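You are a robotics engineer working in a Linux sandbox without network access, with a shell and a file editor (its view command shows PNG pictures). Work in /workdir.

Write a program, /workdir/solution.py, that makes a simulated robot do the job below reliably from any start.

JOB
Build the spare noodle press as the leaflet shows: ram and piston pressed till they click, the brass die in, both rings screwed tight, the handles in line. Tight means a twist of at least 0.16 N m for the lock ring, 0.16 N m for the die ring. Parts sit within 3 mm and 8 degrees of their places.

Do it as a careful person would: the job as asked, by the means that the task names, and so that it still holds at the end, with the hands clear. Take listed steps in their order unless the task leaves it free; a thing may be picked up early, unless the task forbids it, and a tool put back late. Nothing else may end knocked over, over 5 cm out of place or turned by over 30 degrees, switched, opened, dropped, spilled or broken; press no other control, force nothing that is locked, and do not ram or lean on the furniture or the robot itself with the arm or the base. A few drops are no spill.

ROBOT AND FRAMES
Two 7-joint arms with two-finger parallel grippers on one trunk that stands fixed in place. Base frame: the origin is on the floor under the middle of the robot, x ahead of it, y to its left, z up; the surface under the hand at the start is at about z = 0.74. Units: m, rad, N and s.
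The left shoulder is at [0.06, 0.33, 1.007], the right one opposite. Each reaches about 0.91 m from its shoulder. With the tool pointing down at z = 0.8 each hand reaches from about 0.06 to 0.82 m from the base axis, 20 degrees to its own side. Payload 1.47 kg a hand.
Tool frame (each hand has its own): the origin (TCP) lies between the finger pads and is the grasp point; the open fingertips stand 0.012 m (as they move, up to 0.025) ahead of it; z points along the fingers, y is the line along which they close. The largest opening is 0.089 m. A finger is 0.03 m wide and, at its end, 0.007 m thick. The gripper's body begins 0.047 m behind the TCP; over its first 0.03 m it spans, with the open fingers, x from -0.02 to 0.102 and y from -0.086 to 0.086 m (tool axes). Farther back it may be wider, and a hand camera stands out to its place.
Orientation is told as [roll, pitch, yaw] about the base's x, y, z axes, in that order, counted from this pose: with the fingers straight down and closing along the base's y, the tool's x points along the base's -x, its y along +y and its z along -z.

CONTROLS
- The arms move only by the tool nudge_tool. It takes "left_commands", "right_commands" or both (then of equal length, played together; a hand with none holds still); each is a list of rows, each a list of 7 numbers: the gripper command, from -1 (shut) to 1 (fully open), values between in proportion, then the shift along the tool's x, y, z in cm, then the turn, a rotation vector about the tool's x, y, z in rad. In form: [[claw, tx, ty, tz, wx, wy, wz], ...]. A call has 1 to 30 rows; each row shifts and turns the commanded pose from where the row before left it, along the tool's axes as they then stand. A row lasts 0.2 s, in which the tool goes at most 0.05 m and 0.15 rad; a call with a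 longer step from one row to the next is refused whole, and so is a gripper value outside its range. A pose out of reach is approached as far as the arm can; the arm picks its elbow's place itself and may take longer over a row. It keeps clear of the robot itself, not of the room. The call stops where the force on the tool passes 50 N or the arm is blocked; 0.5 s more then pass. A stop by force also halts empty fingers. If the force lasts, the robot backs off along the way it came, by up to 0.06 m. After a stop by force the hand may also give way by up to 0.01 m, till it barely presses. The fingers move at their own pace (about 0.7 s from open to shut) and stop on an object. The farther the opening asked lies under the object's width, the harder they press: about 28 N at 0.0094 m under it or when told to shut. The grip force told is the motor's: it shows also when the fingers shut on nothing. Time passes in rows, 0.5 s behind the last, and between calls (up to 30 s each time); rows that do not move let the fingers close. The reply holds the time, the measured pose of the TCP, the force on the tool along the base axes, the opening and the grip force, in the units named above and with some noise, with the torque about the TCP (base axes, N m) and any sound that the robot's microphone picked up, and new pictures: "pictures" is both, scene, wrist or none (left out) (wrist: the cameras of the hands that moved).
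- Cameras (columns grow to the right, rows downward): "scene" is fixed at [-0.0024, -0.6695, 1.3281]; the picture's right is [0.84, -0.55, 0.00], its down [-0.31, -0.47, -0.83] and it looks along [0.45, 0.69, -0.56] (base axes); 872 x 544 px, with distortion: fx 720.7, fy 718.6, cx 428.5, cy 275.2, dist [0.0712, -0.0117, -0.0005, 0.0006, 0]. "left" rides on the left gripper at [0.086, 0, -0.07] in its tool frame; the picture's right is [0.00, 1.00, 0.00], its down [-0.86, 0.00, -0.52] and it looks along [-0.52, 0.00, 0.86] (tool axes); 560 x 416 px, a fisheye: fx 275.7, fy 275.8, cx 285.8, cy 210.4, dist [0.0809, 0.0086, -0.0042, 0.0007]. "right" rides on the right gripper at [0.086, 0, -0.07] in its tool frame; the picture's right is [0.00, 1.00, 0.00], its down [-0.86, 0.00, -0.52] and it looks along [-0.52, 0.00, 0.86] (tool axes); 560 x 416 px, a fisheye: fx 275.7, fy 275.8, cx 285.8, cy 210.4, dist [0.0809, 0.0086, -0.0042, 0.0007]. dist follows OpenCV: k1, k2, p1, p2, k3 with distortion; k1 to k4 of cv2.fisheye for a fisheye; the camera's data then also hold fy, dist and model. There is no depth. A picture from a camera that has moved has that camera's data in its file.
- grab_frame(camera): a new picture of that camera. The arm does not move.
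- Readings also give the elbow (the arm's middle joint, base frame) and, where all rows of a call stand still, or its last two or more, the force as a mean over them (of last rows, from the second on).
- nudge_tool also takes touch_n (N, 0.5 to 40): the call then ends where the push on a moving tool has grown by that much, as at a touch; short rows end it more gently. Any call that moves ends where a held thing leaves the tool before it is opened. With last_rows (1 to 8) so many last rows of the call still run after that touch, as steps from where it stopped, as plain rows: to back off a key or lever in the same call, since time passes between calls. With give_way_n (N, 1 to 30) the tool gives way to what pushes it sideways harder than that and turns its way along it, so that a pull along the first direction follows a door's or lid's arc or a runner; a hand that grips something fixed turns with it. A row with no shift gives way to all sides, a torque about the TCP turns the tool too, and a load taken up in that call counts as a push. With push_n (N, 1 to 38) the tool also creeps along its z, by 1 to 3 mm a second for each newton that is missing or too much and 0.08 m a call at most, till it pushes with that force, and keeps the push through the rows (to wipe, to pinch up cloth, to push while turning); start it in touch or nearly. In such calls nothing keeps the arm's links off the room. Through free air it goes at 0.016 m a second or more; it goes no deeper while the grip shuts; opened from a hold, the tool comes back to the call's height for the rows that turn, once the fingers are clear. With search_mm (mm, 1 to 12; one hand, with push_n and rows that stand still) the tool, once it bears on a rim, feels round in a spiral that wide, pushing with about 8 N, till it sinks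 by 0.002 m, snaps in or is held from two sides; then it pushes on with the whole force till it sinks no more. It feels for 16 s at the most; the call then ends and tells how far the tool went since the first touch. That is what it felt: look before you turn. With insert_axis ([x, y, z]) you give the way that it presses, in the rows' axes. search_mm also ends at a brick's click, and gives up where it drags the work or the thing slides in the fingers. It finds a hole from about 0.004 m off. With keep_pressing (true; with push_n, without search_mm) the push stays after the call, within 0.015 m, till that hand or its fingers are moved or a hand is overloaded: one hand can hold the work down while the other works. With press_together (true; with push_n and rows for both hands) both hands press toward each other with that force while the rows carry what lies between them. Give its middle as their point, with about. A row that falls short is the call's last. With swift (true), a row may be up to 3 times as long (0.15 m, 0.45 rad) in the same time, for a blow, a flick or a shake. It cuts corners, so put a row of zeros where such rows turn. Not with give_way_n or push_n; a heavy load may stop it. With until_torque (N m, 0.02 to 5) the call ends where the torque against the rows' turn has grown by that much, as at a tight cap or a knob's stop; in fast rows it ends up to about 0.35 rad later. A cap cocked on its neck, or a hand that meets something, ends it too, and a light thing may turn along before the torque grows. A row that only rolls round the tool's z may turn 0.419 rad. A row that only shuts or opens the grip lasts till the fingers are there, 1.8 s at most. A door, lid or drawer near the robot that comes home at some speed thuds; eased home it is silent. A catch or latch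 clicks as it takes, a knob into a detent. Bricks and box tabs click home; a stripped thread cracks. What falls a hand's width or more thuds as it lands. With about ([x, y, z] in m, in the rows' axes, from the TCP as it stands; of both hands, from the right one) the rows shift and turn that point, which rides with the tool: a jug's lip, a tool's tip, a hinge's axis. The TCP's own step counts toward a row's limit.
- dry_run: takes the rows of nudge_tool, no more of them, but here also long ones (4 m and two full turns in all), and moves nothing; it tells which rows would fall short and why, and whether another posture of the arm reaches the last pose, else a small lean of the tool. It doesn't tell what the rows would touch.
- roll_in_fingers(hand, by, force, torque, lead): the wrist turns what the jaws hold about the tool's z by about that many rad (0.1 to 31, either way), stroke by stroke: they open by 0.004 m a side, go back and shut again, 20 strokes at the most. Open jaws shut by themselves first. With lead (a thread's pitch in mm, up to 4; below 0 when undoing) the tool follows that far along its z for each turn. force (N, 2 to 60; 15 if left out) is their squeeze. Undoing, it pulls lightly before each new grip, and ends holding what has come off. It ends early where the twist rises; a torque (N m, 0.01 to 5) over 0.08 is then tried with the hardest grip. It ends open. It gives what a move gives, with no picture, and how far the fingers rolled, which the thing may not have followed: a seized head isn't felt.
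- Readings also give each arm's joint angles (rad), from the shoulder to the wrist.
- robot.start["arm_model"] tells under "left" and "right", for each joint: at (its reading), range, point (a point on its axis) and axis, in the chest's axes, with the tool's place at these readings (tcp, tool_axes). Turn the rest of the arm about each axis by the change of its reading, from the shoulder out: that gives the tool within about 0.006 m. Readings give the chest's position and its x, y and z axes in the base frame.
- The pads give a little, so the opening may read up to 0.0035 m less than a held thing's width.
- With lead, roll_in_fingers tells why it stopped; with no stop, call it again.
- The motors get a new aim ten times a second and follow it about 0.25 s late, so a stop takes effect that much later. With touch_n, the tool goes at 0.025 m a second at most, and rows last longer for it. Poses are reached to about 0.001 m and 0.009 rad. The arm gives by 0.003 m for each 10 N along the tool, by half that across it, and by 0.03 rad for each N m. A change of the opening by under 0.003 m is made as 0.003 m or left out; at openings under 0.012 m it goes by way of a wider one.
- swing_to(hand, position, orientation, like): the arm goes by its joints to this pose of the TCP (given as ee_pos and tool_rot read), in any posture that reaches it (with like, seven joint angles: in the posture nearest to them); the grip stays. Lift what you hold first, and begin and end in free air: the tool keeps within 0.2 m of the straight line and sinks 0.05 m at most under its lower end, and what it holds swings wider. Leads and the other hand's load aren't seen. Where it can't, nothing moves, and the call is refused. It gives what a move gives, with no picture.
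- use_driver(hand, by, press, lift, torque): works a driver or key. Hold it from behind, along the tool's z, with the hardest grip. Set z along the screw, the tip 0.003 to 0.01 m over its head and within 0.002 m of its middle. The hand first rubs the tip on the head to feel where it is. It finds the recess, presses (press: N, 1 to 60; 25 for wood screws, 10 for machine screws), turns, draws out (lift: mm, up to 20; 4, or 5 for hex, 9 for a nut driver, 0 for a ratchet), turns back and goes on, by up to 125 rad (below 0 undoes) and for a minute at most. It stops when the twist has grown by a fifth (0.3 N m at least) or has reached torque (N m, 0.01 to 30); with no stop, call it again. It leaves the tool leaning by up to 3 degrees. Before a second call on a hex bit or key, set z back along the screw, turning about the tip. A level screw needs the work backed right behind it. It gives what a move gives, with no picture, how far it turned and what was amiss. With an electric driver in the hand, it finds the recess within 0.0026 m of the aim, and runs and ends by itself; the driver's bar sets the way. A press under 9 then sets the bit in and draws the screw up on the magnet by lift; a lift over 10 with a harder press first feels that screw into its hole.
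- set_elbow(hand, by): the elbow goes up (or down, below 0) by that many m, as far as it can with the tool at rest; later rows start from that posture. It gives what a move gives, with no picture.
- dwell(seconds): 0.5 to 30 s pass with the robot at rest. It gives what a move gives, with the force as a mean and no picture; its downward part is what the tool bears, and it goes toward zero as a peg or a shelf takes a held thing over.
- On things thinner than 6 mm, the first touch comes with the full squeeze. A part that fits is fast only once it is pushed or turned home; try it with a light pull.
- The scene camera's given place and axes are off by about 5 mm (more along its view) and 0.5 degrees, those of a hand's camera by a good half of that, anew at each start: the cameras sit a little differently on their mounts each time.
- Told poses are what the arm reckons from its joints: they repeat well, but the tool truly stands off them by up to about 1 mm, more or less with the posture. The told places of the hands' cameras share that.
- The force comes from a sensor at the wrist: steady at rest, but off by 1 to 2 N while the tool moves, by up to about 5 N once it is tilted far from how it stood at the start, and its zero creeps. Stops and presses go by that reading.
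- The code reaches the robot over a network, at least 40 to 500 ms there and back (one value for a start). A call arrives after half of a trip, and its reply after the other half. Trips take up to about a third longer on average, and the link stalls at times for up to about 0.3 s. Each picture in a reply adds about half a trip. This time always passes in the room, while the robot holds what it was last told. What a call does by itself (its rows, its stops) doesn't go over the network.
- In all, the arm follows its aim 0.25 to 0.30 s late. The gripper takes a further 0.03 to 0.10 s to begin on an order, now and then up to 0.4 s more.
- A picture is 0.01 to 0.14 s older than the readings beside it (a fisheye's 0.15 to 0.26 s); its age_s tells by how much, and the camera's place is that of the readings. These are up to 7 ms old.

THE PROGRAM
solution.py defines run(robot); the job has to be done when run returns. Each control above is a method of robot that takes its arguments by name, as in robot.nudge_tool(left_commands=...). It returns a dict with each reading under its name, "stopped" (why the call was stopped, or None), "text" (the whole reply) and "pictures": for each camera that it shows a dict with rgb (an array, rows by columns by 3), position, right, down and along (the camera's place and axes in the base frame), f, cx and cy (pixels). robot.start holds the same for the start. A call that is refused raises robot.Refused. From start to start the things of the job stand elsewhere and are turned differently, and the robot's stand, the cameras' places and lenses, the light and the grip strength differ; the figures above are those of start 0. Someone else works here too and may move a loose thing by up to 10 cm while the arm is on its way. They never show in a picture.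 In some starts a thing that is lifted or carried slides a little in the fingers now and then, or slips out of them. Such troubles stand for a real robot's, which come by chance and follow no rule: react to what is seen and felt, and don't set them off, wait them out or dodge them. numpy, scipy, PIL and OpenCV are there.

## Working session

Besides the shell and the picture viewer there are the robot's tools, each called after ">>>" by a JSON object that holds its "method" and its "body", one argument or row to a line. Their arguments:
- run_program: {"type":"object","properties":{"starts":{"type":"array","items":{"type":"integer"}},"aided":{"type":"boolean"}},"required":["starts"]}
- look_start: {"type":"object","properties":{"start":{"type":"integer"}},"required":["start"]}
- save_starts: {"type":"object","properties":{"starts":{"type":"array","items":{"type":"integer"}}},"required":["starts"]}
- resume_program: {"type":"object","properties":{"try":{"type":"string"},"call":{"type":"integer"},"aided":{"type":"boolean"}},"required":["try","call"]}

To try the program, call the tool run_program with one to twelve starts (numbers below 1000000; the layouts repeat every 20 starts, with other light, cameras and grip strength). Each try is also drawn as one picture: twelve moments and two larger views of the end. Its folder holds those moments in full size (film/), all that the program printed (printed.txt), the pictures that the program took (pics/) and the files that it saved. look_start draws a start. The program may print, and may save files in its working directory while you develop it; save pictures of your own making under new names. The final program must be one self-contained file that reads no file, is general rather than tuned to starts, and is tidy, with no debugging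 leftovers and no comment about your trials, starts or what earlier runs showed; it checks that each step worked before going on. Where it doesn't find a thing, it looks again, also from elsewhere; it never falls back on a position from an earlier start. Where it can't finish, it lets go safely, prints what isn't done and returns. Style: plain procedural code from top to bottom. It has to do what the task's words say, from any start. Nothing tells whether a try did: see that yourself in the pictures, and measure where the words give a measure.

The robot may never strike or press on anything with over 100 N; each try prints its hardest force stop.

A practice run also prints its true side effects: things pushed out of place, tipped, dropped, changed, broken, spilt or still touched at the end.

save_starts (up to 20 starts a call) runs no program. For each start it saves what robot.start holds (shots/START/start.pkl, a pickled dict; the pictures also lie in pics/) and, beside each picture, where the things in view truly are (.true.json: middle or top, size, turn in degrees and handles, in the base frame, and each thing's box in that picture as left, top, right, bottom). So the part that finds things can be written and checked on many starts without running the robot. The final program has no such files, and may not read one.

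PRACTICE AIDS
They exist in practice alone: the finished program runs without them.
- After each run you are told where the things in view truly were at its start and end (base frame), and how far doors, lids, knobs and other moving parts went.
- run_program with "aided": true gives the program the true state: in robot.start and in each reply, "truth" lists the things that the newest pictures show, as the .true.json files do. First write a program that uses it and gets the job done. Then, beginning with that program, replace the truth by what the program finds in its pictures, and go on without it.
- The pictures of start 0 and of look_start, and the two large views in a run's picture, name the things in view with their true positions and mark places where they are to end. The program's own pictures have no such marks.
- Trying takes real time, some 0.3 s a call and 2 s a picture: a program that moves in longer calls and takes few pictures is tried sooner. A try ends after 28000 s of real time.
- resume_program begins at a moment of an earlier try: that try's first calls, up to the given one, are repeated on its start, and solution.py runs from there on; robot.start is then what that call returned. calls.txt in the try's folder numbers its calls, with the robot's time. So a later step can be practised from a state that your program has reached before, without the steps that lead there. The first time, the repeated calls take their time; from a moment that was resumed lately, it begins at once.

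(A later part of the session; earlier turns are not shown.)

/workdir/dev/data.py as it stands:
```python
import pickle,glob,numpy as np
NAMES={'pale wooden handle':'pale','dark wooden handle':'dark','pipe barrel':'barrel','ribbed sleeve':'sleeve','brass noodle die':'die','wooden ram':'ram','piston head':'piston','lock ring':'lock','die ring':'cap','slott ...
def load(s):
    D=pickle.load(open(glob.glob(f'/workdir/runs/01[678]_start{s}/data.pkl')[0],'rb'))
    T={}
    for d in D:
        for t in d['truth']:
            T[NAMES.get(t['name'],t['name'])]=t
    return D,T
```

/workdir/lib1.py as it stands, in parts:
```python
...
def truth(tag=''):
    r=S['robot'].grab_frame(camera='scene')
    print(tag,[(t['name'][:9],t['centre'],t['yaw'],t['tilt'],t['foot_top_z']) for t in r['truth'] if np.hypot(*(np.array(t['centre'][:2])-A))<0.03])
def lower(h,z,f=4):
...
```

View /tmp/m.png

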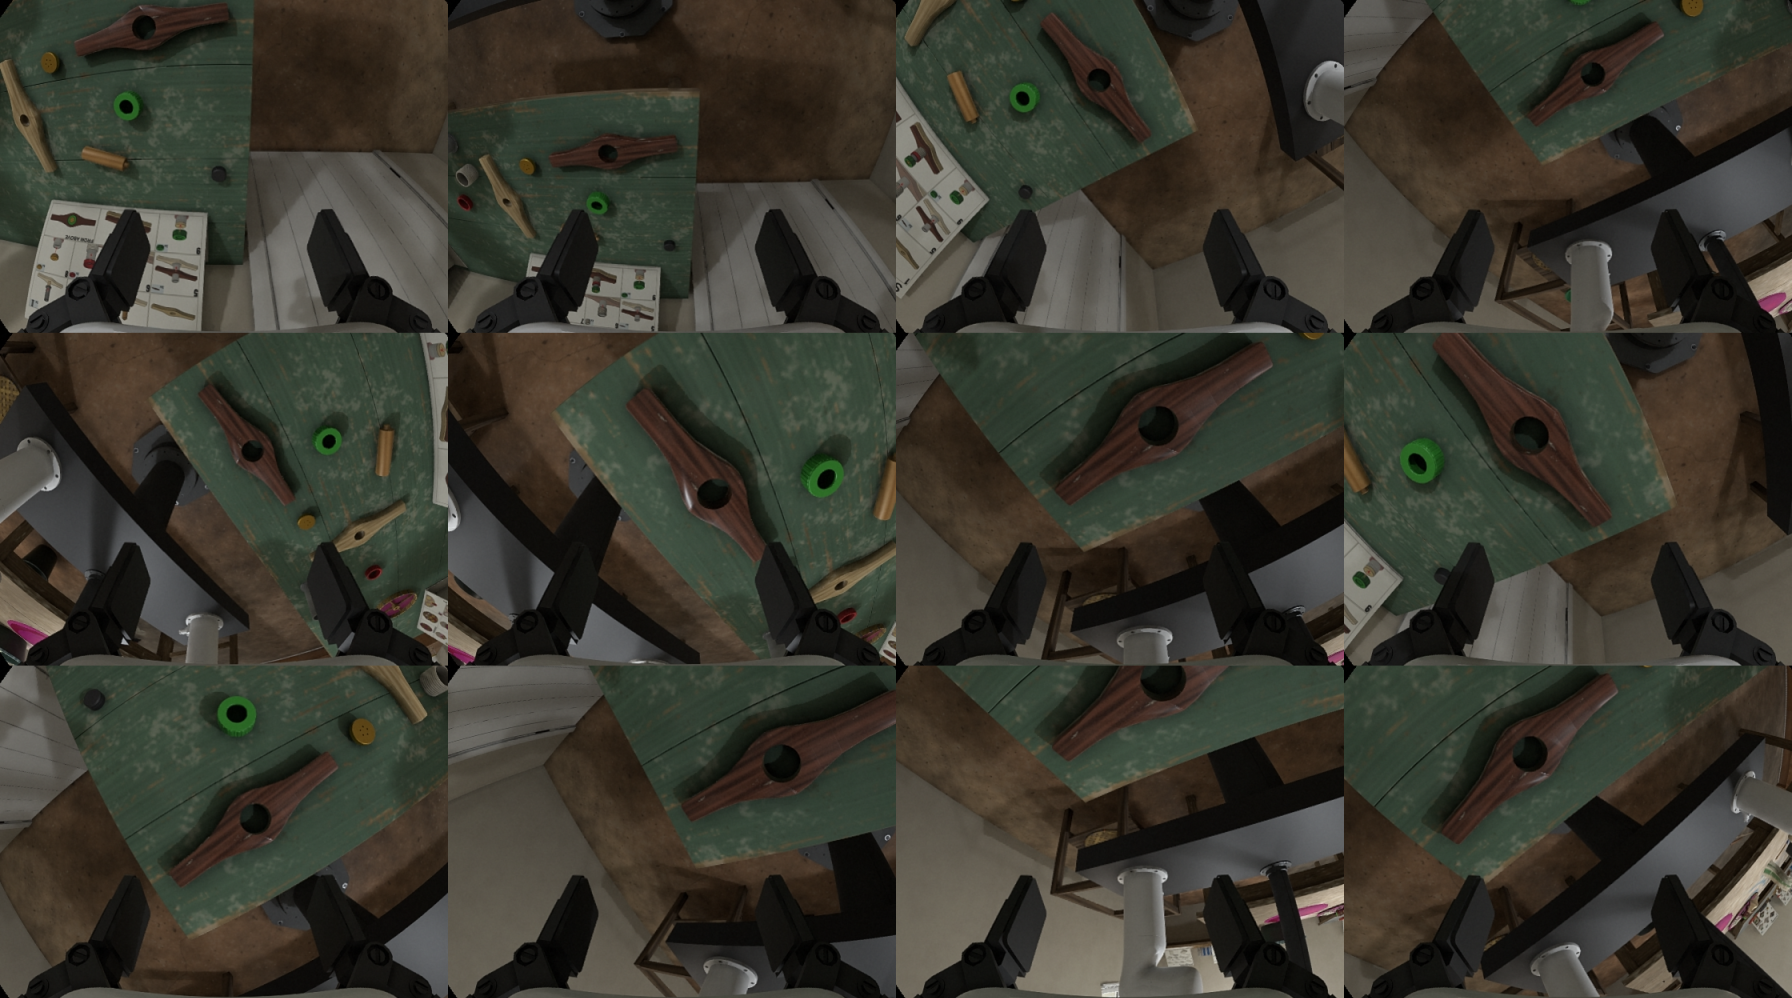

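View /tmp/m2.png

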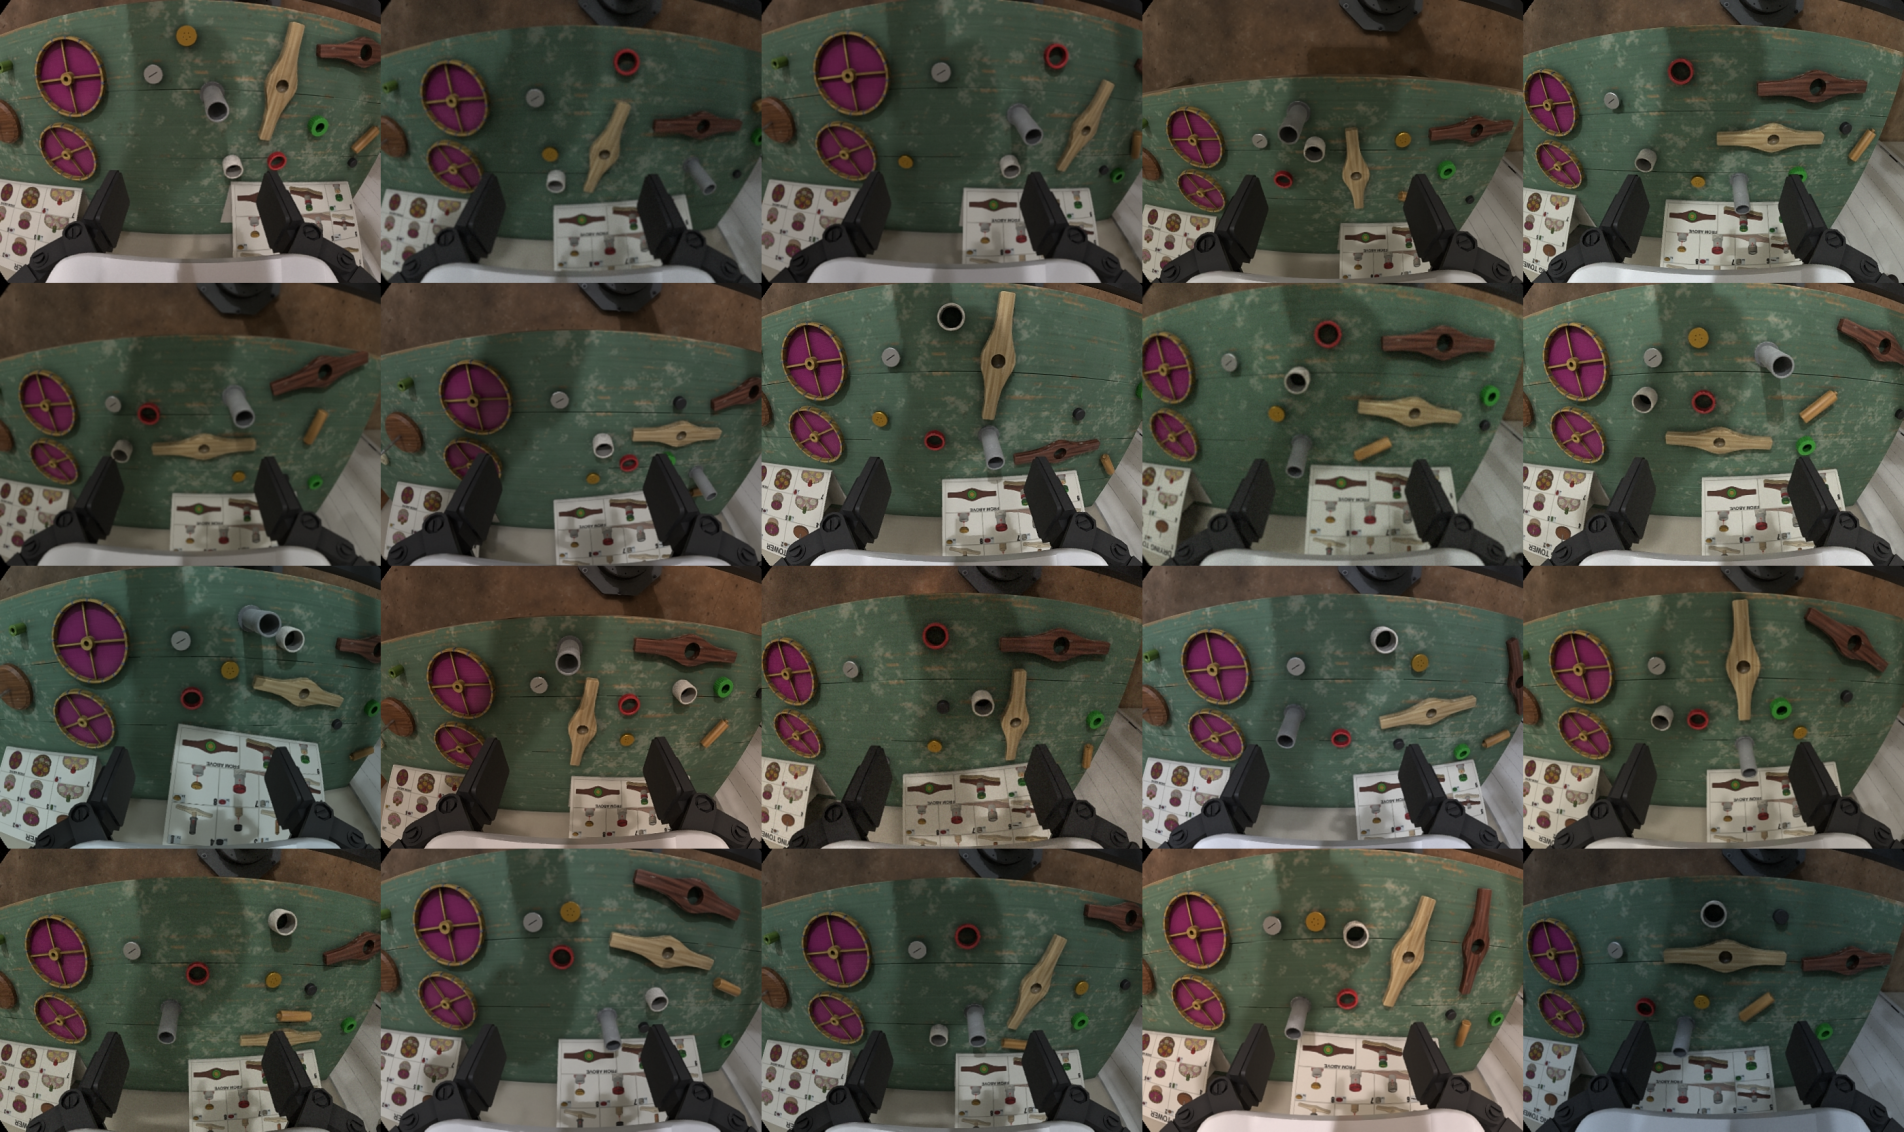

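```bash
cd /workdir/dev && cat > t_cal.py <<'E'
import sys,time; sys.path.insert(0,'/workdir'); 
from data import *
import cv2
from scipy.spatial.transform import Rotation as Rot
from scipy.optimize import least_squares
np.set_printoptions(precision=2,suppress=True,linewidth=200)
TABLE=0.74
def lens(v,P):  # camera coords -> px
    r=np.hypot(P[...,0],P[...,1])+1e-12; t=np.arctan2(r,P[...,2]); t2=t*t; k=v['dist']
    s=t*(1+t2*(k[0]+t2*(k[1]+t2*(k[2]+t2*k[3]))))/r
    return np.stack([v['f']*P[...,0]*s+v['cx'],v['fy']*P[...,1]*s+v['cy']],-1)
def cam(d,m=np.zeros(6)):
    p=d['pic']; A=np.array([p['right'],p['down'],p['along']]).T
    return np.array(p['position'])+d['R']@m[:3], d['R']@Rot.from_rotvec(m[3:]).as_matrix()@d['R'].T@A
def top(d,m,x0,y0,n,res):
    X,Y=np.meshgrid(x0+res*np.arange(n),y0+res*np.arange(n)); P=np.dstack([X,Y,X*0+TABLE])
    o,A=cam(d,m); u=lens(d['pic'],(P-o)@A).astype(np.float32)
    im=cv2.remap(d['pic']['rgb'],u[...,0],u[...,1],cv2.INTER_LINEAR).astype(np.float32)
    ok=(u[...,0]>8)&(u[...,0]<552)&(u[...,1]>5)&(u[...,1]<245)
    g=cv2.GaussianBlur(im,(0,0),1.5)
    ok&=(g[...,1]>g[...,0]*0.98)&(g[...,1]>g[...,2]*.95)&(g[...,1]<2*g[...,2])
    L=np.log(im.sum(2)+10); L=cv2.GaussianBlur(L,(0,0),1.0)-cv2.GaussianBlur(L,(0,0),6)
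    return np.clip(128+400*L,0,255).astype(np.uint8),cv2.erode(ok.astype(np.uint8),np.ones((21,21)))
def calibrate(V,free_table=False):
    c=V[-1]['pos'][:2]; n=500; res=0.001; x0,y0=c-0.25; m=np.zeros(6)
    for it in range(2):
        I=[top(d,m,x0,y0,n,res) for d in V]; M=[]
        for i in range(len(V)):
            for j in range(i):
                p=cv2.goodFeaturesToTrack(I[i][0],60,0.05,12,mask=I[i][1]&I[j][1],blockSize=9)
                if p is None: continue
                q,st,e=cv2.calcOpticalFlowPyrLK(I[i][0],I[j][0],p,None,winSize=(21,21),maxLevel=2-it)
                b,st2,e=cv2.calcOpticalFlowPyrLK(I[j][0],I[i][0],q,None,winSize=(21,21),maxLevel=2-it)
                g=(st[:,0]>0)&(np.linalg.norm(b-p,axis=2)[:,0]<0.3)
                if g.sum()<3: continue
                def ray(d,p):
                    o,A=cam(d,m); return (np.c_[x0+res*p[g,0,0],y0+res*p[g,0,1],np.full(g.sum(),TABLE)]-o)@A
                M.append((i,ray(V[i],p),j,ray(V[j],q)))
        def f(x):
            C=[cam(d,x[:6]/1000) for d in V]; out=[]
            z=TABLE+(x[6]/1000 if free_table else 0)
            def hit(k,r):
                o,A=C[k]; r=r@A.T; return o[:2]+r[:,:2]*((z-o[2])/r[:,2:])
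            return np.r_[np.concatenate([1000*(hit(i,a)-hit(j,b)).ravel() for i,a,j,b in M]),x*0.05]
        s=least_squares(f,np.r_[m*1000,0],loss='cauchy',f_scale=0.5); m=s.x[:6]/1000
    return s.x,np.median(abs(s.fun)),len(s.fun)//2
if __name__=='__main__':
  for s in range(20,40):
    D,T=load(s)
    for h in (0,12):
        V=D[h:h+12]
        if s==20: print(np.array([1000*d['R'].T@(d['pic']['position']-d['pos']) for d in V]).T)
        t=time.time()
        print(s,h,*calibrate(V,True),'|',calibrate(V)[0][:6],'|',*calibrate(V[:8]),round(time.time()-t,1))
E
python t_cal.py
```

```text
[[ 86.6   86.46  85.84  85.68  86.59  86.41  85.86  85.73  85.54  85.85  85.84  85.45]
 [  0.22   0.23   0.52  -0.22  -0.4   -0.33  -0.36   0.73  -0.32  -0.1   -0.39  -0.37]
 [-70.   -69.77 -69.68 -69.49 -69.67 -69.8  -69.7  -69.94 -69.96 -69.54 -69.44 -69.98]]
20 0 [ 5.39  0.92 -2.03 -0.58 -5.25  1.47 -0.19] 0.24588348678744598 3187 | [ 5.3   0.93 -2.09 -0.53 -5.09  1.46] | [ 5.26  0.96 -2.14 -0.57 -4.99  2.15  0.  ] 0.22936406412443766 1372 2.4
[[ 86.46  86.46  86.78  86.16  85.57  85.71  86.28  86.89  86.3   86.43  86.4   86.42]
 [  0.97   0.81  -0.02  -0.4   -0.02  -0.05  -0.51   0.09  -0.54  -0.45  -0.64  -0.67]
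 [-69.47 -69.57 -69.45 -69.6  -69.7  -69.5  -69.87 -69.47 -69.6  -69.52 -69.45 -70.  ]]
20 12 [ 0.3   0.8  -5.79 -1.14  1.49 -4.17 -0.01] 0.1979257485344582 3174 | [ 0.3   0.8  -5.79 -1.13  1.49 -4.16] | [ 0.32  0.6  -5.69 -1.4   1.31 -5.36  0.  ] 0.19992581897027017 1364 2.6
21 0 [-0.47  1.29  2.35 -2.59 -0.27  1.12 -0.22] 0.25559101890099134 2900 | [-0.55  1.27  2.28 -2.61 -0.17  1.12] | [-0.83  1.22  2.16 -2.43  0.62 -0.77  0.  ] 0.21796029436861597 1230 2.6
21 12 [-0.79  2.94  0.23 -2.35 -5.93 -1.95  0.81] 0.3185821094516261 2878 | [-0.38  2.95  0.47 -2.25 -6.61 -1.97] | [-1.05  2.99  1.06 -2.94 -5.38  0.48  0.  ] 0.3184800917700459 1247 2.7
22 0 [ 0.31 -0.28  1.54 -0.6  -2.39  0.1  -0.36] 0.17955432454058728 3195 | [ 0.15 -0.29  1.44 -0.6  -2.14  0.14] | [ 0.3  -0.26  1.17 -0.57 -2.37  0.35  0.  ] 0.18083861450068905 1353 2.8
22 12 [ 0.15  0.82 -3.33  2.81 -4.64 -0.83 -0.81] 0.18039830350069508 2927 | [-0.17  0.8  -3.56  2.7  -4.17 -0.93] | [ 0.26  0.8  -4.17  2.83 -4.98 -1.41  0.  ] 0.15940285325505288 1258 2.8
23 0 [-0.37  0.6   3.2  -0.14 -2.23  1.85 -0.3 ] 0.23167738491752798 2570 | [-0.5   0.59  3.11 -0.15 -2.02  1.79] | [-0.59  0.59  2.94 -0.2  -1.87  2.82  0.  ] 0.2377097201851086 1167 2.6
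23 12 [-2.81  0.6   2.83 -7.73 -3.9   1.41  0.28] 0.3182800294722343 2802 | [-2.7   0.62  2.92 -7.67 -4.06  1.51] | [-2.71  0.38  3.27 -7.61 -4.4  -1.66  0.  ] 0.36675611941211494 1273 2.6
24 0 [-3.67  1.17  1.46 -0.76  3.6  -4.45 -0.33] 0.2776093460205298 2718 | [-3.8   1.24  1.39 -0.57  3.78 -4.33] | [-3.61  1.07  1.13 -0.5   3.6  -7.16  0.  ] 0.27364836489618405 1208 2.6
24 12 [ 1.37  3.1  -0.79 -3.49 -7.85  4.5  -1.04] 0.28737370105819116 2982 | [ 0.94  3.08 -1.19 -3.63 -7.21  4.35] | [ 1.35  2.95 -1.84 -3.55 -8.05  2.58  0.  ] 0.24750887194086024 1310 2.7
25 0 [-0.9   0.11 -2.59 -6.42  3.18  0.73 -0.17] 0.19196805817328633 2990 | [-0.96  0.12 -2.64 -6.38  3.26  0.75] | [-1.03  0.09 -2.69 -6.29  3.47 -0.15  0.  ] 0.20084862344144083 1370 2.5
25 12 [-0.06  4.38 -1.45 -2.09 -0.8   1.04 -1.22] 0.269798602067689 2423 | [-0.63  4.34 -1.7  -2.21  0.02  0.69] | [-0.04  4.14 -2.46 -1.84 -1.23 -2.91  0.  ] 0.2677980934388535 1074 2.7
26 0 [-1.77 -0.93 -0.87  4.36 -5.28 -2.42  0.05] 0.25387388663666854 2765 | [-1.74 -0.94 -0.85  4.33 -5.34 -2.41] | [-2.11 -1.24 -0.82  4.33 -4.28 -5.72  0.  ] 0.21616450357547778 1147 2.5
26 12 [-7.58  1.46  5.5  -3.11 -8.67 -4.26 -0.19] 0.1846921451448824 3284 | [-7.67  1.43  5.44 -3.2  -8.53 -4.29] | [-7.74  1.54  5.27 -3.   -8.26 -3.9   0.  ] 0.15632077613714213 1411 2.5
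27 0 [-4.1  -0.98  3.03 -3.42  3.97 -6.76 -0.71] 0.2208492240521054 3331 | [-4.39 -0.97  2.83 -3.32  4.4  -6.69] | [-4.08 -0.79  2.42 -3.28  3.78 -5.54  0.  ] 0.18735470049505154 1451 2.6
27 12 [-1.67 -0.98  0.35 -1.23 -2.26  0.72 -0.32] 0.19590234655308958 2634 | [-1.77 -0.96  0.23 -1.22 -2.14  0.67] | [-1.57 -1.    0.01 -1.41 -2.48  1.78  0.  ] 0.17375960138760194 1176 2.6
28 0 [-0.53  3.64 -0.16 -2.46 -4.96  0.59 -0.68] 0.2967741892614395 2774 | [-0.85  3.7  -0.37 -2.25 -4.41  0.73] | [-0.68  3.45 -1.   -2.63 -4.48 -0.86  0.  ] 0.2685972181762919 1262 2.6
28 12 [ 1.45 -2.31 -0.78  2.56 -4.63 -3.26 -0.57] 0.3467549716302809 2629 | [ 1.18 -2.24 -0.95  2.67 -4.16 -3.36] | [ 1.5  -2.34 -1.59  2.48 -4.7  -3.46  0.  ] 0.3810855275439562 1106 2.5
29 0 [-1.33 -0.27 -0.11  4.05  0.4   6.22 -0.77] 0.18571068419978576 3342 | [-1.66 -0.28 -0.28  4.13  0.89  6.18] | [-1.42 -0.35 -0.9   4.02  0.69  5.27  0.  ] 0.2046003744049507 1461 2.6
29 12 [-0.88 -2.97  0.46 -5.08 -4.22  0.93 -0.17] 0.2383824318562544 2953 | [-0.95 -2.99  0.42 -5.14 -4.12  0.87] | [-0.95 -2.78  0.38 -4.89 -4.02  1.93  0.  ] 0.23526377569510482 1274 2.7
30 0 [ 1.94 -1.47 -1.43 -3.33 -1.13 -0.62 -0.37] 0.4048964347711237 3141 | [ 1.76 -1.51 -1.48 -3.41 -0.81 -0.51] | [ 1.52 -1.44 -1.37 -3.68 -0.52  2.04  0.  ] 0.41369724621337367 1337 2.6
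30 12 [ 4.02 -4.42  0.41  0.57 -5.42 -4.61 -0.57] 0.23152779433449622 2281 | [ 3.75 -4.47  0.28  0.4  -5.04 -4.79] | [ 4.17 -4.51 -0.18  0.51 -5.83 -5.17  0.  ] 0.21500923909517633 937 2.7
31 0 [-1.41  0.49 -1.4  -1.39 -2.18 -0.35 -0.16] 0.2678431013719007 2853 | [-1.49  0.48 -1.45 -1.42 -2.05 -0.28] | [-1.59  0.47 -1.63 -1.29 -1.76 -1.15  0.  ] 0.28030509656196134 1296 2.7
31 12 [-2.85  0.43  2.42 -0.76 -9.6   8.59 -1.51] 0.4057075664063714 2141 | [-3.5   0.32  1.98 -1.06 -8.74  7.95] | [-3.02  0.42  1.02 -0.32 -9.45  4.89  0.  ] 0.36164975305352787 1040 2.9
32 0 [ 2.15 -1.06 -3.92 -3.1  -2.36 -3.7  -1.54] 0.32545852063281533 2968 | [ 1.71 -0.81 -4.58 -2.49 -1.74 -3.52] | [ 2.04 -0.56 -5.43 -2.18 -2.2  -2.72  0.  ] 0.2848517995737154 1376 2.7
32 12 [ 0.69 -1.19  1.95 -6.29  2.15  6.25 -0.32] 0.27205114864881086 2694 | [ 0.59 -1.15  1.82 -6.29  2.3   6.32] | [ 0.74 -1.13  1.77 -6.15  1.93  5.9   0.  ] 0.27413352721777917 1183 2.7
33 0 [ 1.7  -2.58 -2.01 -4.37  0.56 -3.53  0.01] 0.25738033715938524 3200 | [ 1.7  -2.58 -2.   -4.37  0.56 -3.53] | [ 1.94 -2.69 -1.94 -4.5   0.1  -4.69  0.  ] 0.17582972473006997 1397 2.7
33 12 [ 2.7   2.07 -0.65 -6.05 -1.62  0.7   0.12] 0.27716446129054384 3283 | [ 2.76  2.07 -0.63 -6.04 -1.71  0.71] | [ 2.78  1.9  -0.47 -6.48 -1.84  1.2   0.  ] 0.3266564730350918 1406 2.7
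34 0 [-2.39  1.75 -2.31 -3.84 -6.64 -6.08 -0.91] 0.24114252991647156 3133 | [-2.77  1.72 -2.52 -3.78 -6.12 -6.14] | [-2.48  1.81 -3.14 -3.68 -6.51 -5.68  0.  ] 0.2792146484319469 1442 2.9
34 12 [ 0.03 -3.53  0.94 -5.03 -0.73  1.87 -0.39] 0.23724822114706834 2834 | [-0.11 -3.52  0.79 -5.07 -0.53  1.82] | [ 0.04 -3.55  0.59 -4.9  -0.86  0.8   0.  ] 0.21687299709516328 1236 3.0
35 0 [-1.46 -1.66  1.02 -1.77 -8.62 -0.62 -0.78] 0.21925680398177105 3104 | [-1.71 -1.68  0.8  -1.72 -8.33 -0.6 ] | [-1.63 -1.8   0.18 -1.95 -8.18 -1.46  0.  ] 0.19485178515257773 1392 3.0
35 12 [ 2.62 -0.31  3.58 -4.04 -0.41  3.9  -0.31] 0.19916286182203313 3178 | [ 2.49 -0.3   3.47 -4.05 -0.23  3.87] | [ 2.7  -0.32  3.31 -3.93 -0.67  3.19  0.  ] 0.1933757888959997 1383 2.8
36 0 [-0.88  0.44  3.84 -0.33  1.04  5.04  0.11] 0.2581668455982067 3097 | [-0.83  0.45  3.87 -0.34  0.94  5.02] | [-1.06  0.29  4.04 -0.51  1.35  4.21  0.  ] 0.23777801552415934 1300 2.8
36 12 [-1.57  0.44  2.8  -5.06 -3.97 -5.64 -0.52] 0.21279535812579464 3011 | [-1.75  0.43  2.64 -5.15 -3.7  -5.63] | [-1.76  0.46  2.28 -5.06 -3.59 -5.82  0.  ] 0.19417647732511423 1234 2.6
37 0 [ 5.22  1.52 -3.8  -4.14  0.12 -7.77 -0.86] 0.2495041603398085 3223 | [ 4.94  1.46 -4.13 -4.25  0.5  -7.76] | [ 5.15  1.79 -4.49 -3.44  0.21 -8.62  0.  ] 0.176952549435061 1399 2.7
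37 12 [ 4.78 -1.29  0.12 -3.83 -1.29 -2.76 -0.27] 0.19765361860613062 2836 | [ 4.66 -1.29  0.05 -3.86 -1.14 -2.74] | [ 4.79 -1.42 -0.13 -4.02 -1.43 -3.11  0.  ] 0.19271867820130906 1223 2.7
38 0 [ 2.48 -3.76 -4.19 -5.18 -1.28  0.96 -0.54] 0.24076441098180856 3325 | [ 2.23 -3.78 -4.32 -5.17 -0.88  0.79] | [ 2.31 -3.89 -4.57 -5.17 -0.82 -1.45  0.  ] 0.28932852825130917 1434 2.9
38 12 [ 1.57 -0.28 -2.09 -2.08 -2.51  8.8  -0.78] 0.20997558502888758 2805 | [ 1.28 -0.23 -2.43 -2.04 -2.07  8.86] | [ 1.36 -0.44 -2.93 -2.29 -2.21  7.69  0.  ] 0.16442316132157797 1321 2.6
39 0 [ 1.65  2.16  2.37 -0.46 -5.81  3.01 -1.04] 0.1991476948277615 2963 | [ 1.38  2.21  1.97 -0.28 -5.49  3.22] | [ 1.57  2.07  1.34 -0.47 -5.56  2.    0.  ] 0.19254343901038695 1417 2.6
39 12 [-0.15 -1.25 -2.12  6.75 -1.3  -0.34 -0.88] 0.3667483388712922 2735 | [-0.5  -1.15 -2.46  6.82 -0.69 -0.24] | [-0.45 -1.24 -3.06  6.21 -0.37  3.11  0.  ] 0.34432805657930166 1169 2.7
```

```bash
cd /workdir/dev && cat > t2.py <<'E'
from t_cal import *
import t_cal
cam0=t_cal.cam
def cam1(d,m=np.zeros(6)):
    R=d['R']; return d['pos']+R@(d['mp']+m[:3]), R@Rot.from_rotvec(m[3:]).as_matrix()@d['mA']
for s in range(20,28):
    D,T=load(s)
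    for h in (0,12):
        V=D[h:h+12]
        P=np.array([d['R'].T@(d['pic']['position']-d['pos']) for d in V])
        A=Rot.from_matrix([d['R'].T@np.array([d['pic'][k] for k in('right','down','along')]).T for d in V]); Am=A.mean()
        for d in V: d['mp']=P.mean(0); d['mA']=Am.as_matrix()
        t_cal.cam=cam0; a=calibrate(V,True); t_cal.cam=cam1; b=calibrate(V,True)
        print(s,h,a[0],round(a[1],3),b[0],round(b[1],3),'rot std mrad',1000*(A*Am.inv()).as_rotvec().std(0))
        if s==20:
            print(np.array([1000*(d['pic']['position']-d['pos']-d['R']@np.array([.086,0,-.07])) for d in V]).T)
            print(np.array([1000*(d['cmd'][0]-d['pos']) for d in V]).T)
E
python t2.py
```

```text
20 0 [ 5.39  0.92 -2.03 -0.58 -5.25  1.47 -0.19] 0.246 [ 5.74  0.84 -2.28 -1.22 -7.01  1.46  0.48] 0.269 rot std mrad [1.15 1.8  0.84]
[[-0.6  -0.46 -0.37 -0.17 -0.05 -0.08  0.05 -0.5  -0.18  0.01 -0.14 -0.32]
 [ 0.22  0.23  0.4   0.35  0.71  0.53  0.38  0.6   0.47  0.33  0.53  0.56]
 [ 0.   -0.23 -0.31 -0.51 -0.33 -0.2  -0.3  -0.06 -0.24 -0.37 -0.43 -0.17]]
[[ 0.6  0.3  0.   0.5  0.6  0.5  0.1  0.2  0.2  0.6  0.3 -0.7]
 [-0.4 -0.2  0.  -0.5 -0.2  0.  -0.3 -0.2 -0.1 -0.3  0.  -0.6]
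 [ 0.2  0.5 -0.4  0.1  0.1  0.   0.1 -0.1  0.1 -0.6  0.  -0.1]]
20 12 [ 0.3   0.8  -5.79 -1.14  1.49 -4.17 -0.01] 0.198 [ 0.26  1.15 -5.87 -0.71  0.95 -2.15  0.43] 0.183 rot std mrad [1.22 1.15 0.76]
[[-0.46 -0.46 -0.41 -0.06 -0.2  -0.1  -0.01 -0.37  0.12  0.06 -0.22  0.06]
 [ 0.97  0.81  0.67  0.43  0.38  0.28  0.58  0.81  0.69  0.75  0.62  0.73]
 [-0.53 -0.43 -0.56 -0.4  -0.3  -0.5  -0.13 -0.53 -0.23 -0.23 -0.66 -0.29]]
[[ 0.  -0.5  0.3  0.3  0.1  0.4  0.3  0.3  0.   0.2 -0.1  0.3]
 [-0.1  0.6 -0.2 -0.2  0.3  0.2 -0.1 -0.1 -0.3 -0.1  0.2  0. ]
 [ 0.5  0.9  0.2  0.3  0.8  0.2  0.5  0.5  0.9  0.1  0.5  0.2]]
21 0 [-0.47  1.29  2.35 -2.59 -0.27  1.12 -0.22] 0.256 [-0.77  1.64  2.31 -2.95 -0.18  1.24 -0.15] 0.266 rot std mrad [1.39 1.73 0.58]
21 12 [-0.79  2.94  0.23 -2.35 -5.93 -1.95  0.81] 0.319 [-1.23  2.61 -0.39 -2.84 -6.12 -3.    1.35] 0.308 rot std mrad [1.14 1.24 0.7 ]
22 0 [ 0.31 -0.28  1.54 -0.6  -2.39  0.1  -0.36] 0.18 [ 0.16 -0.3   0.89 -0.5  -1.16  1.    0.26] 0.202 rot std mrad [0.64 0.67 0.5 ]
22 12 [ 0.15  0.82 -3.33  2.81 -4.64 -0.83 -0.81] 0.18 [-0.27  1.36 -3.72  3.53 -3.18 -0.15 -0.2 ] 0.197 rot std mrad [0.57 0.61 0.64]
23 0 [-0.37  0.6   3.2  -0.14 -2.23  1.85 -0.3 ] 0.232 [-0.87  0.17  2.18 -0.02 -0.71  0.98  0.66] 0.232 rot std mrad [0.85 0.97 0.54]
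23 12 [-2.81  0.6   2.83 -7.73 -3.9   1.41  0.28] 0.318 [-2.83  0.47  2.55 -7.29 -2.81 -0.98  0.73] 0.32 rot std mrad [0.8  1.01 0.55]
24 0 [-3.67  1.17  1.46 -0.76  3.6  -4.45 -0.33] 0.278 [-3.32  1.38  1.35  0.2   3.08 -5.52 -0.41] 0.295 rot std mrad [0.97 1.6  0.68]
24 12 [ 1.37  3.1  -0.79 -3.49 -7.85  4.5  -1.04] 0.287 [ 1.96  3.16 -0.78 -3.06 -9.61  2.95 -1.1 ] 0.252 rot std mrad [1.15 1.19 0.72]
25 0 [-0.9   0.11 -2.59 -6.42  3.18  0.73 -0.17] 0.192 [-0.9   0.43 -2.99 -7.36  2.69  2.3   0.03] 0.251 rot std mrad [1.77 1.45 0.7 ]
25 12 [-0.06  4.38 -1.45 -2.09 -0.8   1.04 -1.22] 0.27 [-0.2   4.01 -2.3  -2.78 -1.57 -0.01 -0.78] 0.281 rot std mrad [1.58 1.32 0.83]
26 0 [-1.77 -0.93 -0.87  4.36 -5.28 -2.42  0.05] 0.254 [-2.48 -1.02 -1.26  4.55 -4.27 -3.58  0.57] 0.284 rot std mrad [0.76 0.58 0.53]
26 12 [-7.58  1.46  5.5  -3.11 -8.67 -4.26 -0.19] 0.185 [-8.09  1.45  4.97 -2.17 -7.61 -3.69  1.  ] 0.263 rot std mrad [0.9  0.65 0.75]
27 0 [-4.1  -0.98  3.03 -3.42  3.97 -6.76 -0.71] 0.221 [-4.29 -0.71  2.81 -3.82  3.74 -6.16 -0.05] 0.243 rot std mrad [0.96 1.14 0.44]
27 12 [-1.67 -0.98  0.35 -1.23 -2.26  0.72 -0.32] 0.196 [-2.   -1.14 -0.   -1.69 -2.44  1.36  0.11] 0.229 rot std mrad [0.58 0.99 0.47]
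```

```bash
cd /workdir/dev && cat > t3.py <<'E'
from t_cal import *
import pickle
CAL={}
for s in range(20,40):
    D,T=load(s)
    for h in (0,12): CAL[s,D[h]['hand']]=calibrate(D[h:h+12])[0][:6]/1000
pickle.dump(CAL,open('cal.pkl','wb'))
E
python t3.py; cat > t4.py <<'E'
from t_cal import *
import pickle
CAL=pickle.load(open('cal.pkl','rb'))
def feat(rgb):
    L=np.log(cv2.GaussianBlur(rgb.astype(np.float32),(0,0),0.8)+4)
    return np.dstack([L[...,0]-L[...,1],L[...,2]-L[...,1],L.mean(2)])
def samples(n,t):
    c=np.array(t['centre']); a=np.radians(t['yaw']); u=np.array([np.cos(a),np.sin(a),0]); v=np.array([-u[1],u[0],0]); z=t['foot_top_z'][1]
    th=np.linspace(0,6.28,16,endpoint=False); ring=lambda r,z:np.c_[c[0]+r*np.cos(th),c[1]+r*np.sin(th),th*0+z]
    if n in('pale','dark'): return np.array([[*c[:2],z]+u*x+v*y for x in(-.11,-.08,-.05,.05,.08,.11) for y in(-.006,0,.006)])
    if n=='ram': return np.array([c+v*x for x in np.linspace(-.03,.03,9)])
    if n=='barrel': return np.array([[*c[:2],z] for z in np.linspace(.76,.80,9)])
    return {'piston':ring(.008,z),'die':ring(.013,z),'slot':ring(.014,z),'lock':ring(.022,z),'cap':ring(.019,z),'sleeve':ring(.021,z)}.get(n)
S={}
for s in range(20,40):
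    D,T=load(s); tb=[]
    for d in D:
        F=feat(d['pic']['rgb']); o,A=cam(d,CAL[s,d['hand']])
        X,Y=np.meshgrid(np.arange(.36,.6,.005),np.arange(-.5,.25,.005)); u=lens(d['pic'],(np.c_[X.ravel(),Y.ravel(),X.ravel()*0+.74]-o)@A).round().astype(int)
        u=u[(u[:,0]>10)&(u[:,0]<550)&(u[:,1]>0)&(u[:,1]<250)]
        if len(u)<500: tb.append([np.nan]*3); continue
        G=F[u[:,1],u[:,0]]; ref=np.median(G,0); tb.append(ref)
        S.setdefault('table',[]).append(G[::40]-ref)
        for n,t in T.items():
            P=samples(n,t)
            if P is None: continue
            if n=='barrel' and np.linalg.norm(P[0,:2]-o[:2])<0.15: continue
            u=lens(d['pic'],(P-o)@A).round().astype(int)
            if ((u[:,0]>30)&(u[:,0]<530)&(u[:,1]>0)&(u[:,1]<250)).all(): S.setdefault(n,[]).append(F[u[:,1],u[:,0]]-ref)
    tb=np.array(tb); print(s,np.nanmean(tb[:12],0),np.nanstd(tb[:12],0),np.nanmean(tb[12:],0),np.nanstd(tb[12:],0))
import matplotlib; matplotlib.use('Agg'); import matplotlib.pyplot as plt
fig,ax=plt.subplots(1,2,figsize=(18,9))
for n,v in S.items():
    v=np.vstack(v); print(n,len(v),np.median(v,0),np.percentile(v,5,axis=0),np.percentile(v,95,axis=0))
    v=v[np.random.permutation(len(v))[:2500]]
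    ax[0].scatter(v[:,0],v[:,1],s=2,label=n); ax[1].scatter(v[:,0],v[:,2],s=2)
ax[0].legend(markerscale=6); plt.tight_layout(); plt.savefig('/tmp/m.png',dpi=80)
E
python t4.py
```

```text
20 [-0.14 -0.19  4.52] [0.01 0.   0.05] [-0.14 -0.21  4.28] [0.01 0.   0.08]Traceback (most recent call last):
  File "/workdir/dev/t4.py", line 25, in <module>
    P=samples(n,t)
  File "/workdir/dev/t4.py", line 8, in samples
    c=np.array(t['centre']); a=np.radians(t['yaw']); u=np.array([np.cos(a),np.sin(a),0]); v=np.array([-u[1],u[0],0]); z=t['foot_top_z'][1]
                                          ~^^^^^^^
KeyError: 'yaw'
```

```bash
cd /workdir/dev && sed -i "s/            P=samples(n,t)/            P=samples(n,t) if len(n)<7 else None/" t4.py && python t4.py
```

```text
20 [-0.14 -0.19  4.52] [0.01 0.   0.05] [-0.14 -0.21  4.28] [0.01 0.   0.08]
21 [-0.19 -0.19  4.2 ] [0.01 0.   0.05] [-0.21 -0.19  4.07] [0.01 0.   0.06]
22 [-0.17 -0.21  4.2 ] [0.01 0.   0.04] [-0.17 -0.21  4.07] [0.01 0.   0.08]
23 [-0.2  -0.21  4.06] [0.01 0.01 0.06] [-0.16 -0.25  4.16] [0.   0.01 0.09]
24 [-0.2  -0.22  4.28] [0.01 0.01 0.05] [-0.18 -0.23  4.24] [0.01 0.02 0.11]
25 [-0.17 -0.2   4.32] [0.01 0.   0.06] [-0.17 -0.24  4.13] [0.01 0.01 0.09]
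26 [-0.15 -0.19  4.43] [0.01 0.01 0.05] [-0.18 -0.19  4.12] [0.01 0.01 0.04]
27 [-0.15 -0.21  4.29] [0.01 0.   0.05] [-0.17 -0.2   4.34] [0.01 0.01 0.07]
28 [-0.18 -0.23  4.48] [0.01 0.   0.05] [-0.19 -0.25  4.27] [0.01 0.01 0.07]
29 [-0.15 -0.23  4.26] [0.01 0.01 0.02] [-0.17 -0.22  4.45] [0.01 0.01 0.09]
30 [-0.14 -0.22  4.39] [0.01 0.01 0.04] [-0.28 -0.18  4.08] [0.01 0.01 0.08]
31 [-0.16 -0.22  4.13] [0.01 0.   0.05] [-0.08 -0.27  4.2 ] [0.01 0.01 0.08]
32 [-0.12 -0.25  4.24] [0.01 0.01 0.04] [-0.13 -0.26  4.18] [0.01 0.02 0.1 ]
33 [-0.18 -0.16  4.48] [0.01 0.   0.04] [-0.2  -0.15  4.3 ] [0.01 0.   0.05]
34 [-0.15 -0.2   4.4 ] [0.01 0.   0.05] [-0.15 -0.26  4.26] [0.01 0.   0.05]
35 [-0.17 -0.21  4.42] [0.01 0.   0.05] [-0.18 -0.24  4.16] [0.01 0.01 0.07]
36 [-0.17 -0.19  4.17] [0.01 0.01 0.06] [-0.18 -0.17  4.23] [0.01 0.01 0.05]
37 [-0.19 -0.19  4.44] [0.01 0.01 0.03] [-0.21 -0.19  4.15] [0.01 0.01 0.08]
38 [-0.11 -0.21  4.39] [0.01 0.   0.05] [-0.08 -0.24  4.39] [0.01 0.01 0.05]
39 [-0.16 -0.17  4.21] [0.02 0.   0.05] [-0.26 -0.12  4.13] [0.01 0.01 0.1 ]Traceback (most recent call last):
  File "/workdir/dev/t4.py", line 31, in <module>
    import matplotlib; matplotlib.use('Agg'); import matplotlib.pyplot as plt
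    ^^^^^^^^^^^^^^^^^
ModuleNotFoundError: No module named 'matplotlib'
```

View /tmp/m.png

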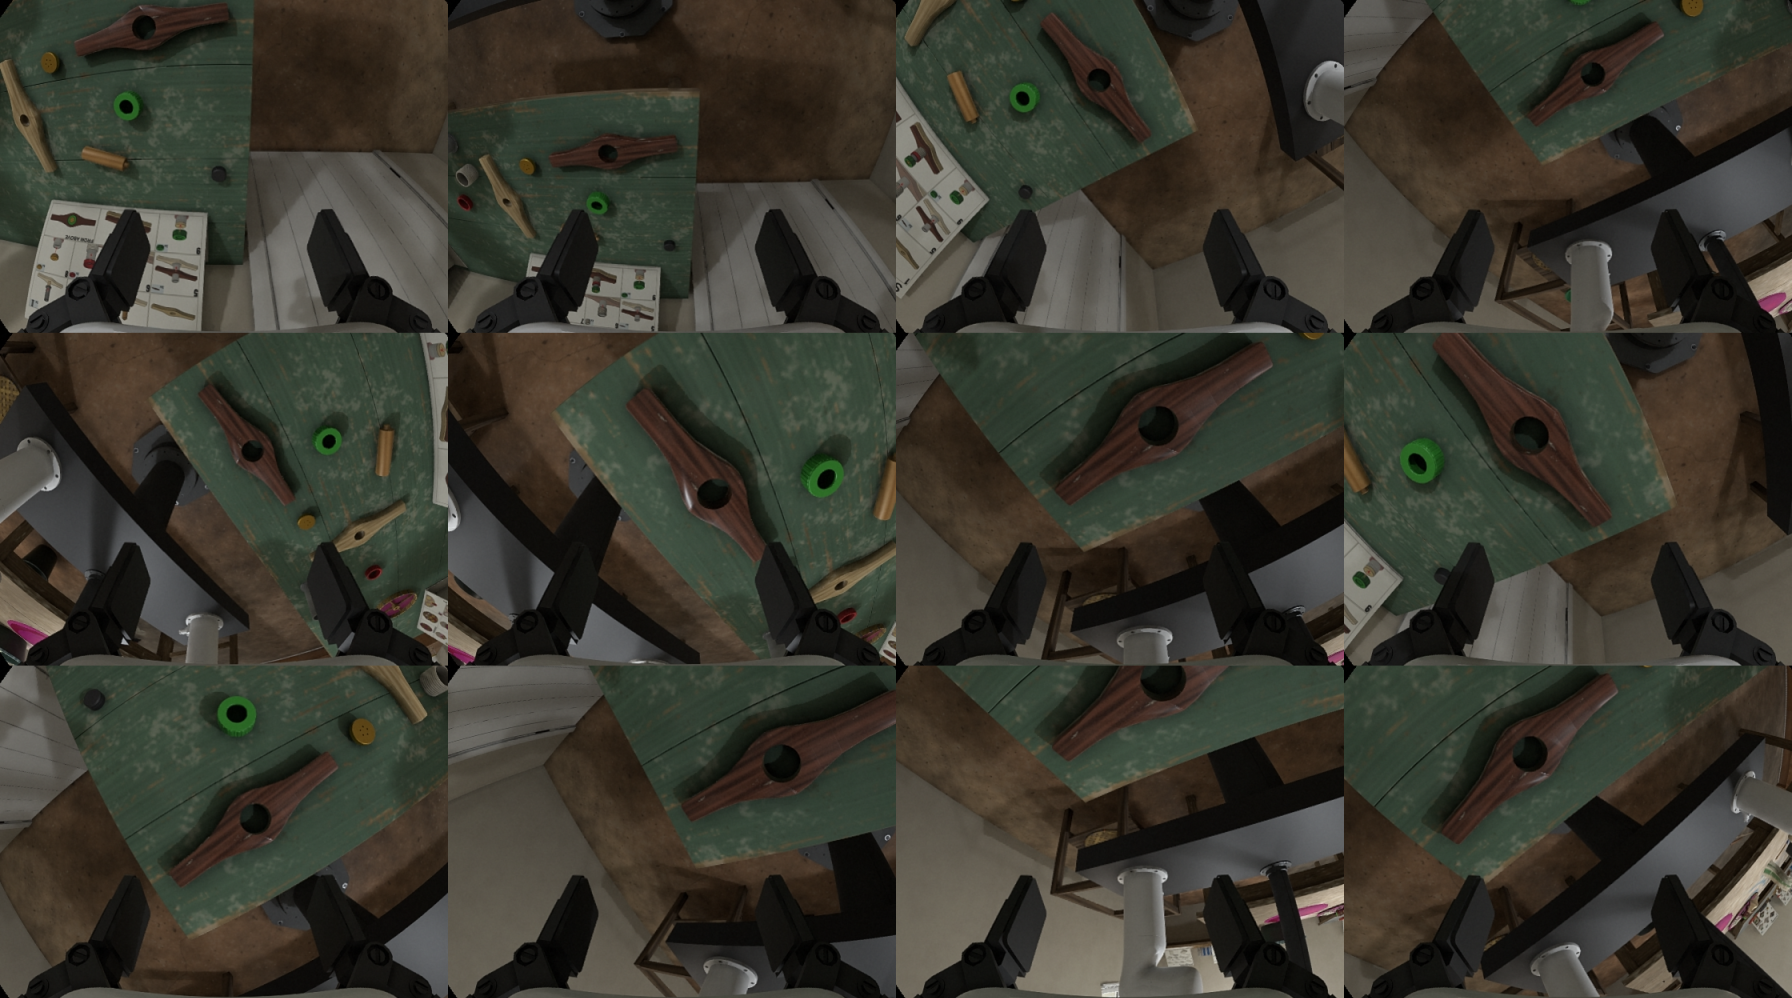

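```bash
cd /workdir/dev && python - <<'E'
s=open('t4.py').read()
s=s[:s.index('import matplotlib')].replace("; print(s,np.nanmean(tb[:12],0),np.nanstd(tb[:12],0),np.nanmean(tb[12:],0),np.nanstd(tb[12:],0))","")
s+='''
im=np.full((700,1400,3),255,np.uint8)
cols=[(0,120,0),(0,200,255),(0,0,120),(128,128,128),(255,0,255),(0,160,160),(0,120,255),(0,0,0),(0,0,255),(0,255,0),(255,128,0)]
for k,(n,v) in enumerate(S.items()):
    v=np.vstack(v); print(n,len(v),np.median(v,0),np.percentile(v,5,axis=0),np.percentile(v,95,axis=0))
    v=v[np.random.permutation(len(v))[:(6000 if n=='table' else 1200)]]
    for a,b,l in v:
        cv2.circle(im,(int(280+a*260),int(150-b*380)),1,cols[k],-1); cv2.circle(im,(int(980+a*260),int(350-l*250)),1,cols[k],-1)
    cv2.putText(im,n,(5,20+20*k),0,0.6,cols[k],2)
cv2.imwrite('/tmp/m.png',im)
'''
open('t4.py','w').write(s)
E
python t4.py
```

```text
table 45968 [-0.  0. -0.] [-0.05 -0.14 -0.63] [0.43 0.06 0.36]
ram 1611 [ 0.46 -0.3   0.2 ] [ 0.42 -0.35 -0.15] [ 0.5  -0.2   0.47]
piston 3488 [ 0.19  0.18 -0.59] [ 0.15  0.13 -0.84] [ 0.23  0.22 -0.4 ]
lock 2720 [ 1.11  0.19 -0.1 ] [ 0.72  0.11 -0.33] [1.27 0.25 0.17]
cap 2944 [-0.61 -0.72 -0.08] [-0.65 -0.77 -0.34] [-0.52 -0.59  0.06]
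pale 2466 [ 0.33 -0.11  0.39] [ 0.29 -0.16  0.16] [ 0.36 -0.06  0.61]
dark 2232 [ 0.53  0.03 -0.21] [ 0.31 -0.02 -0.53] [0.59 0.18 0.36]
barrel 747 [0.17 0.13 0.01] [ 0.14  0.09 -0.2 ] [0.2  0.2  0.52]
die 2944 [ 0.46 -0.77 -0.01] [ 0.41 -0.86 -0.15] [ 0.49 -0.58  0.4 ]
slot 1840 [0.19 0.16 0.55] [0.15 0.12 0.34] [0.22 0.21 0.95]
sleeve 2400 [0.21 0.12 0.54] [0.15 0.08 0.13] [0.24 0.15 0.84]
```

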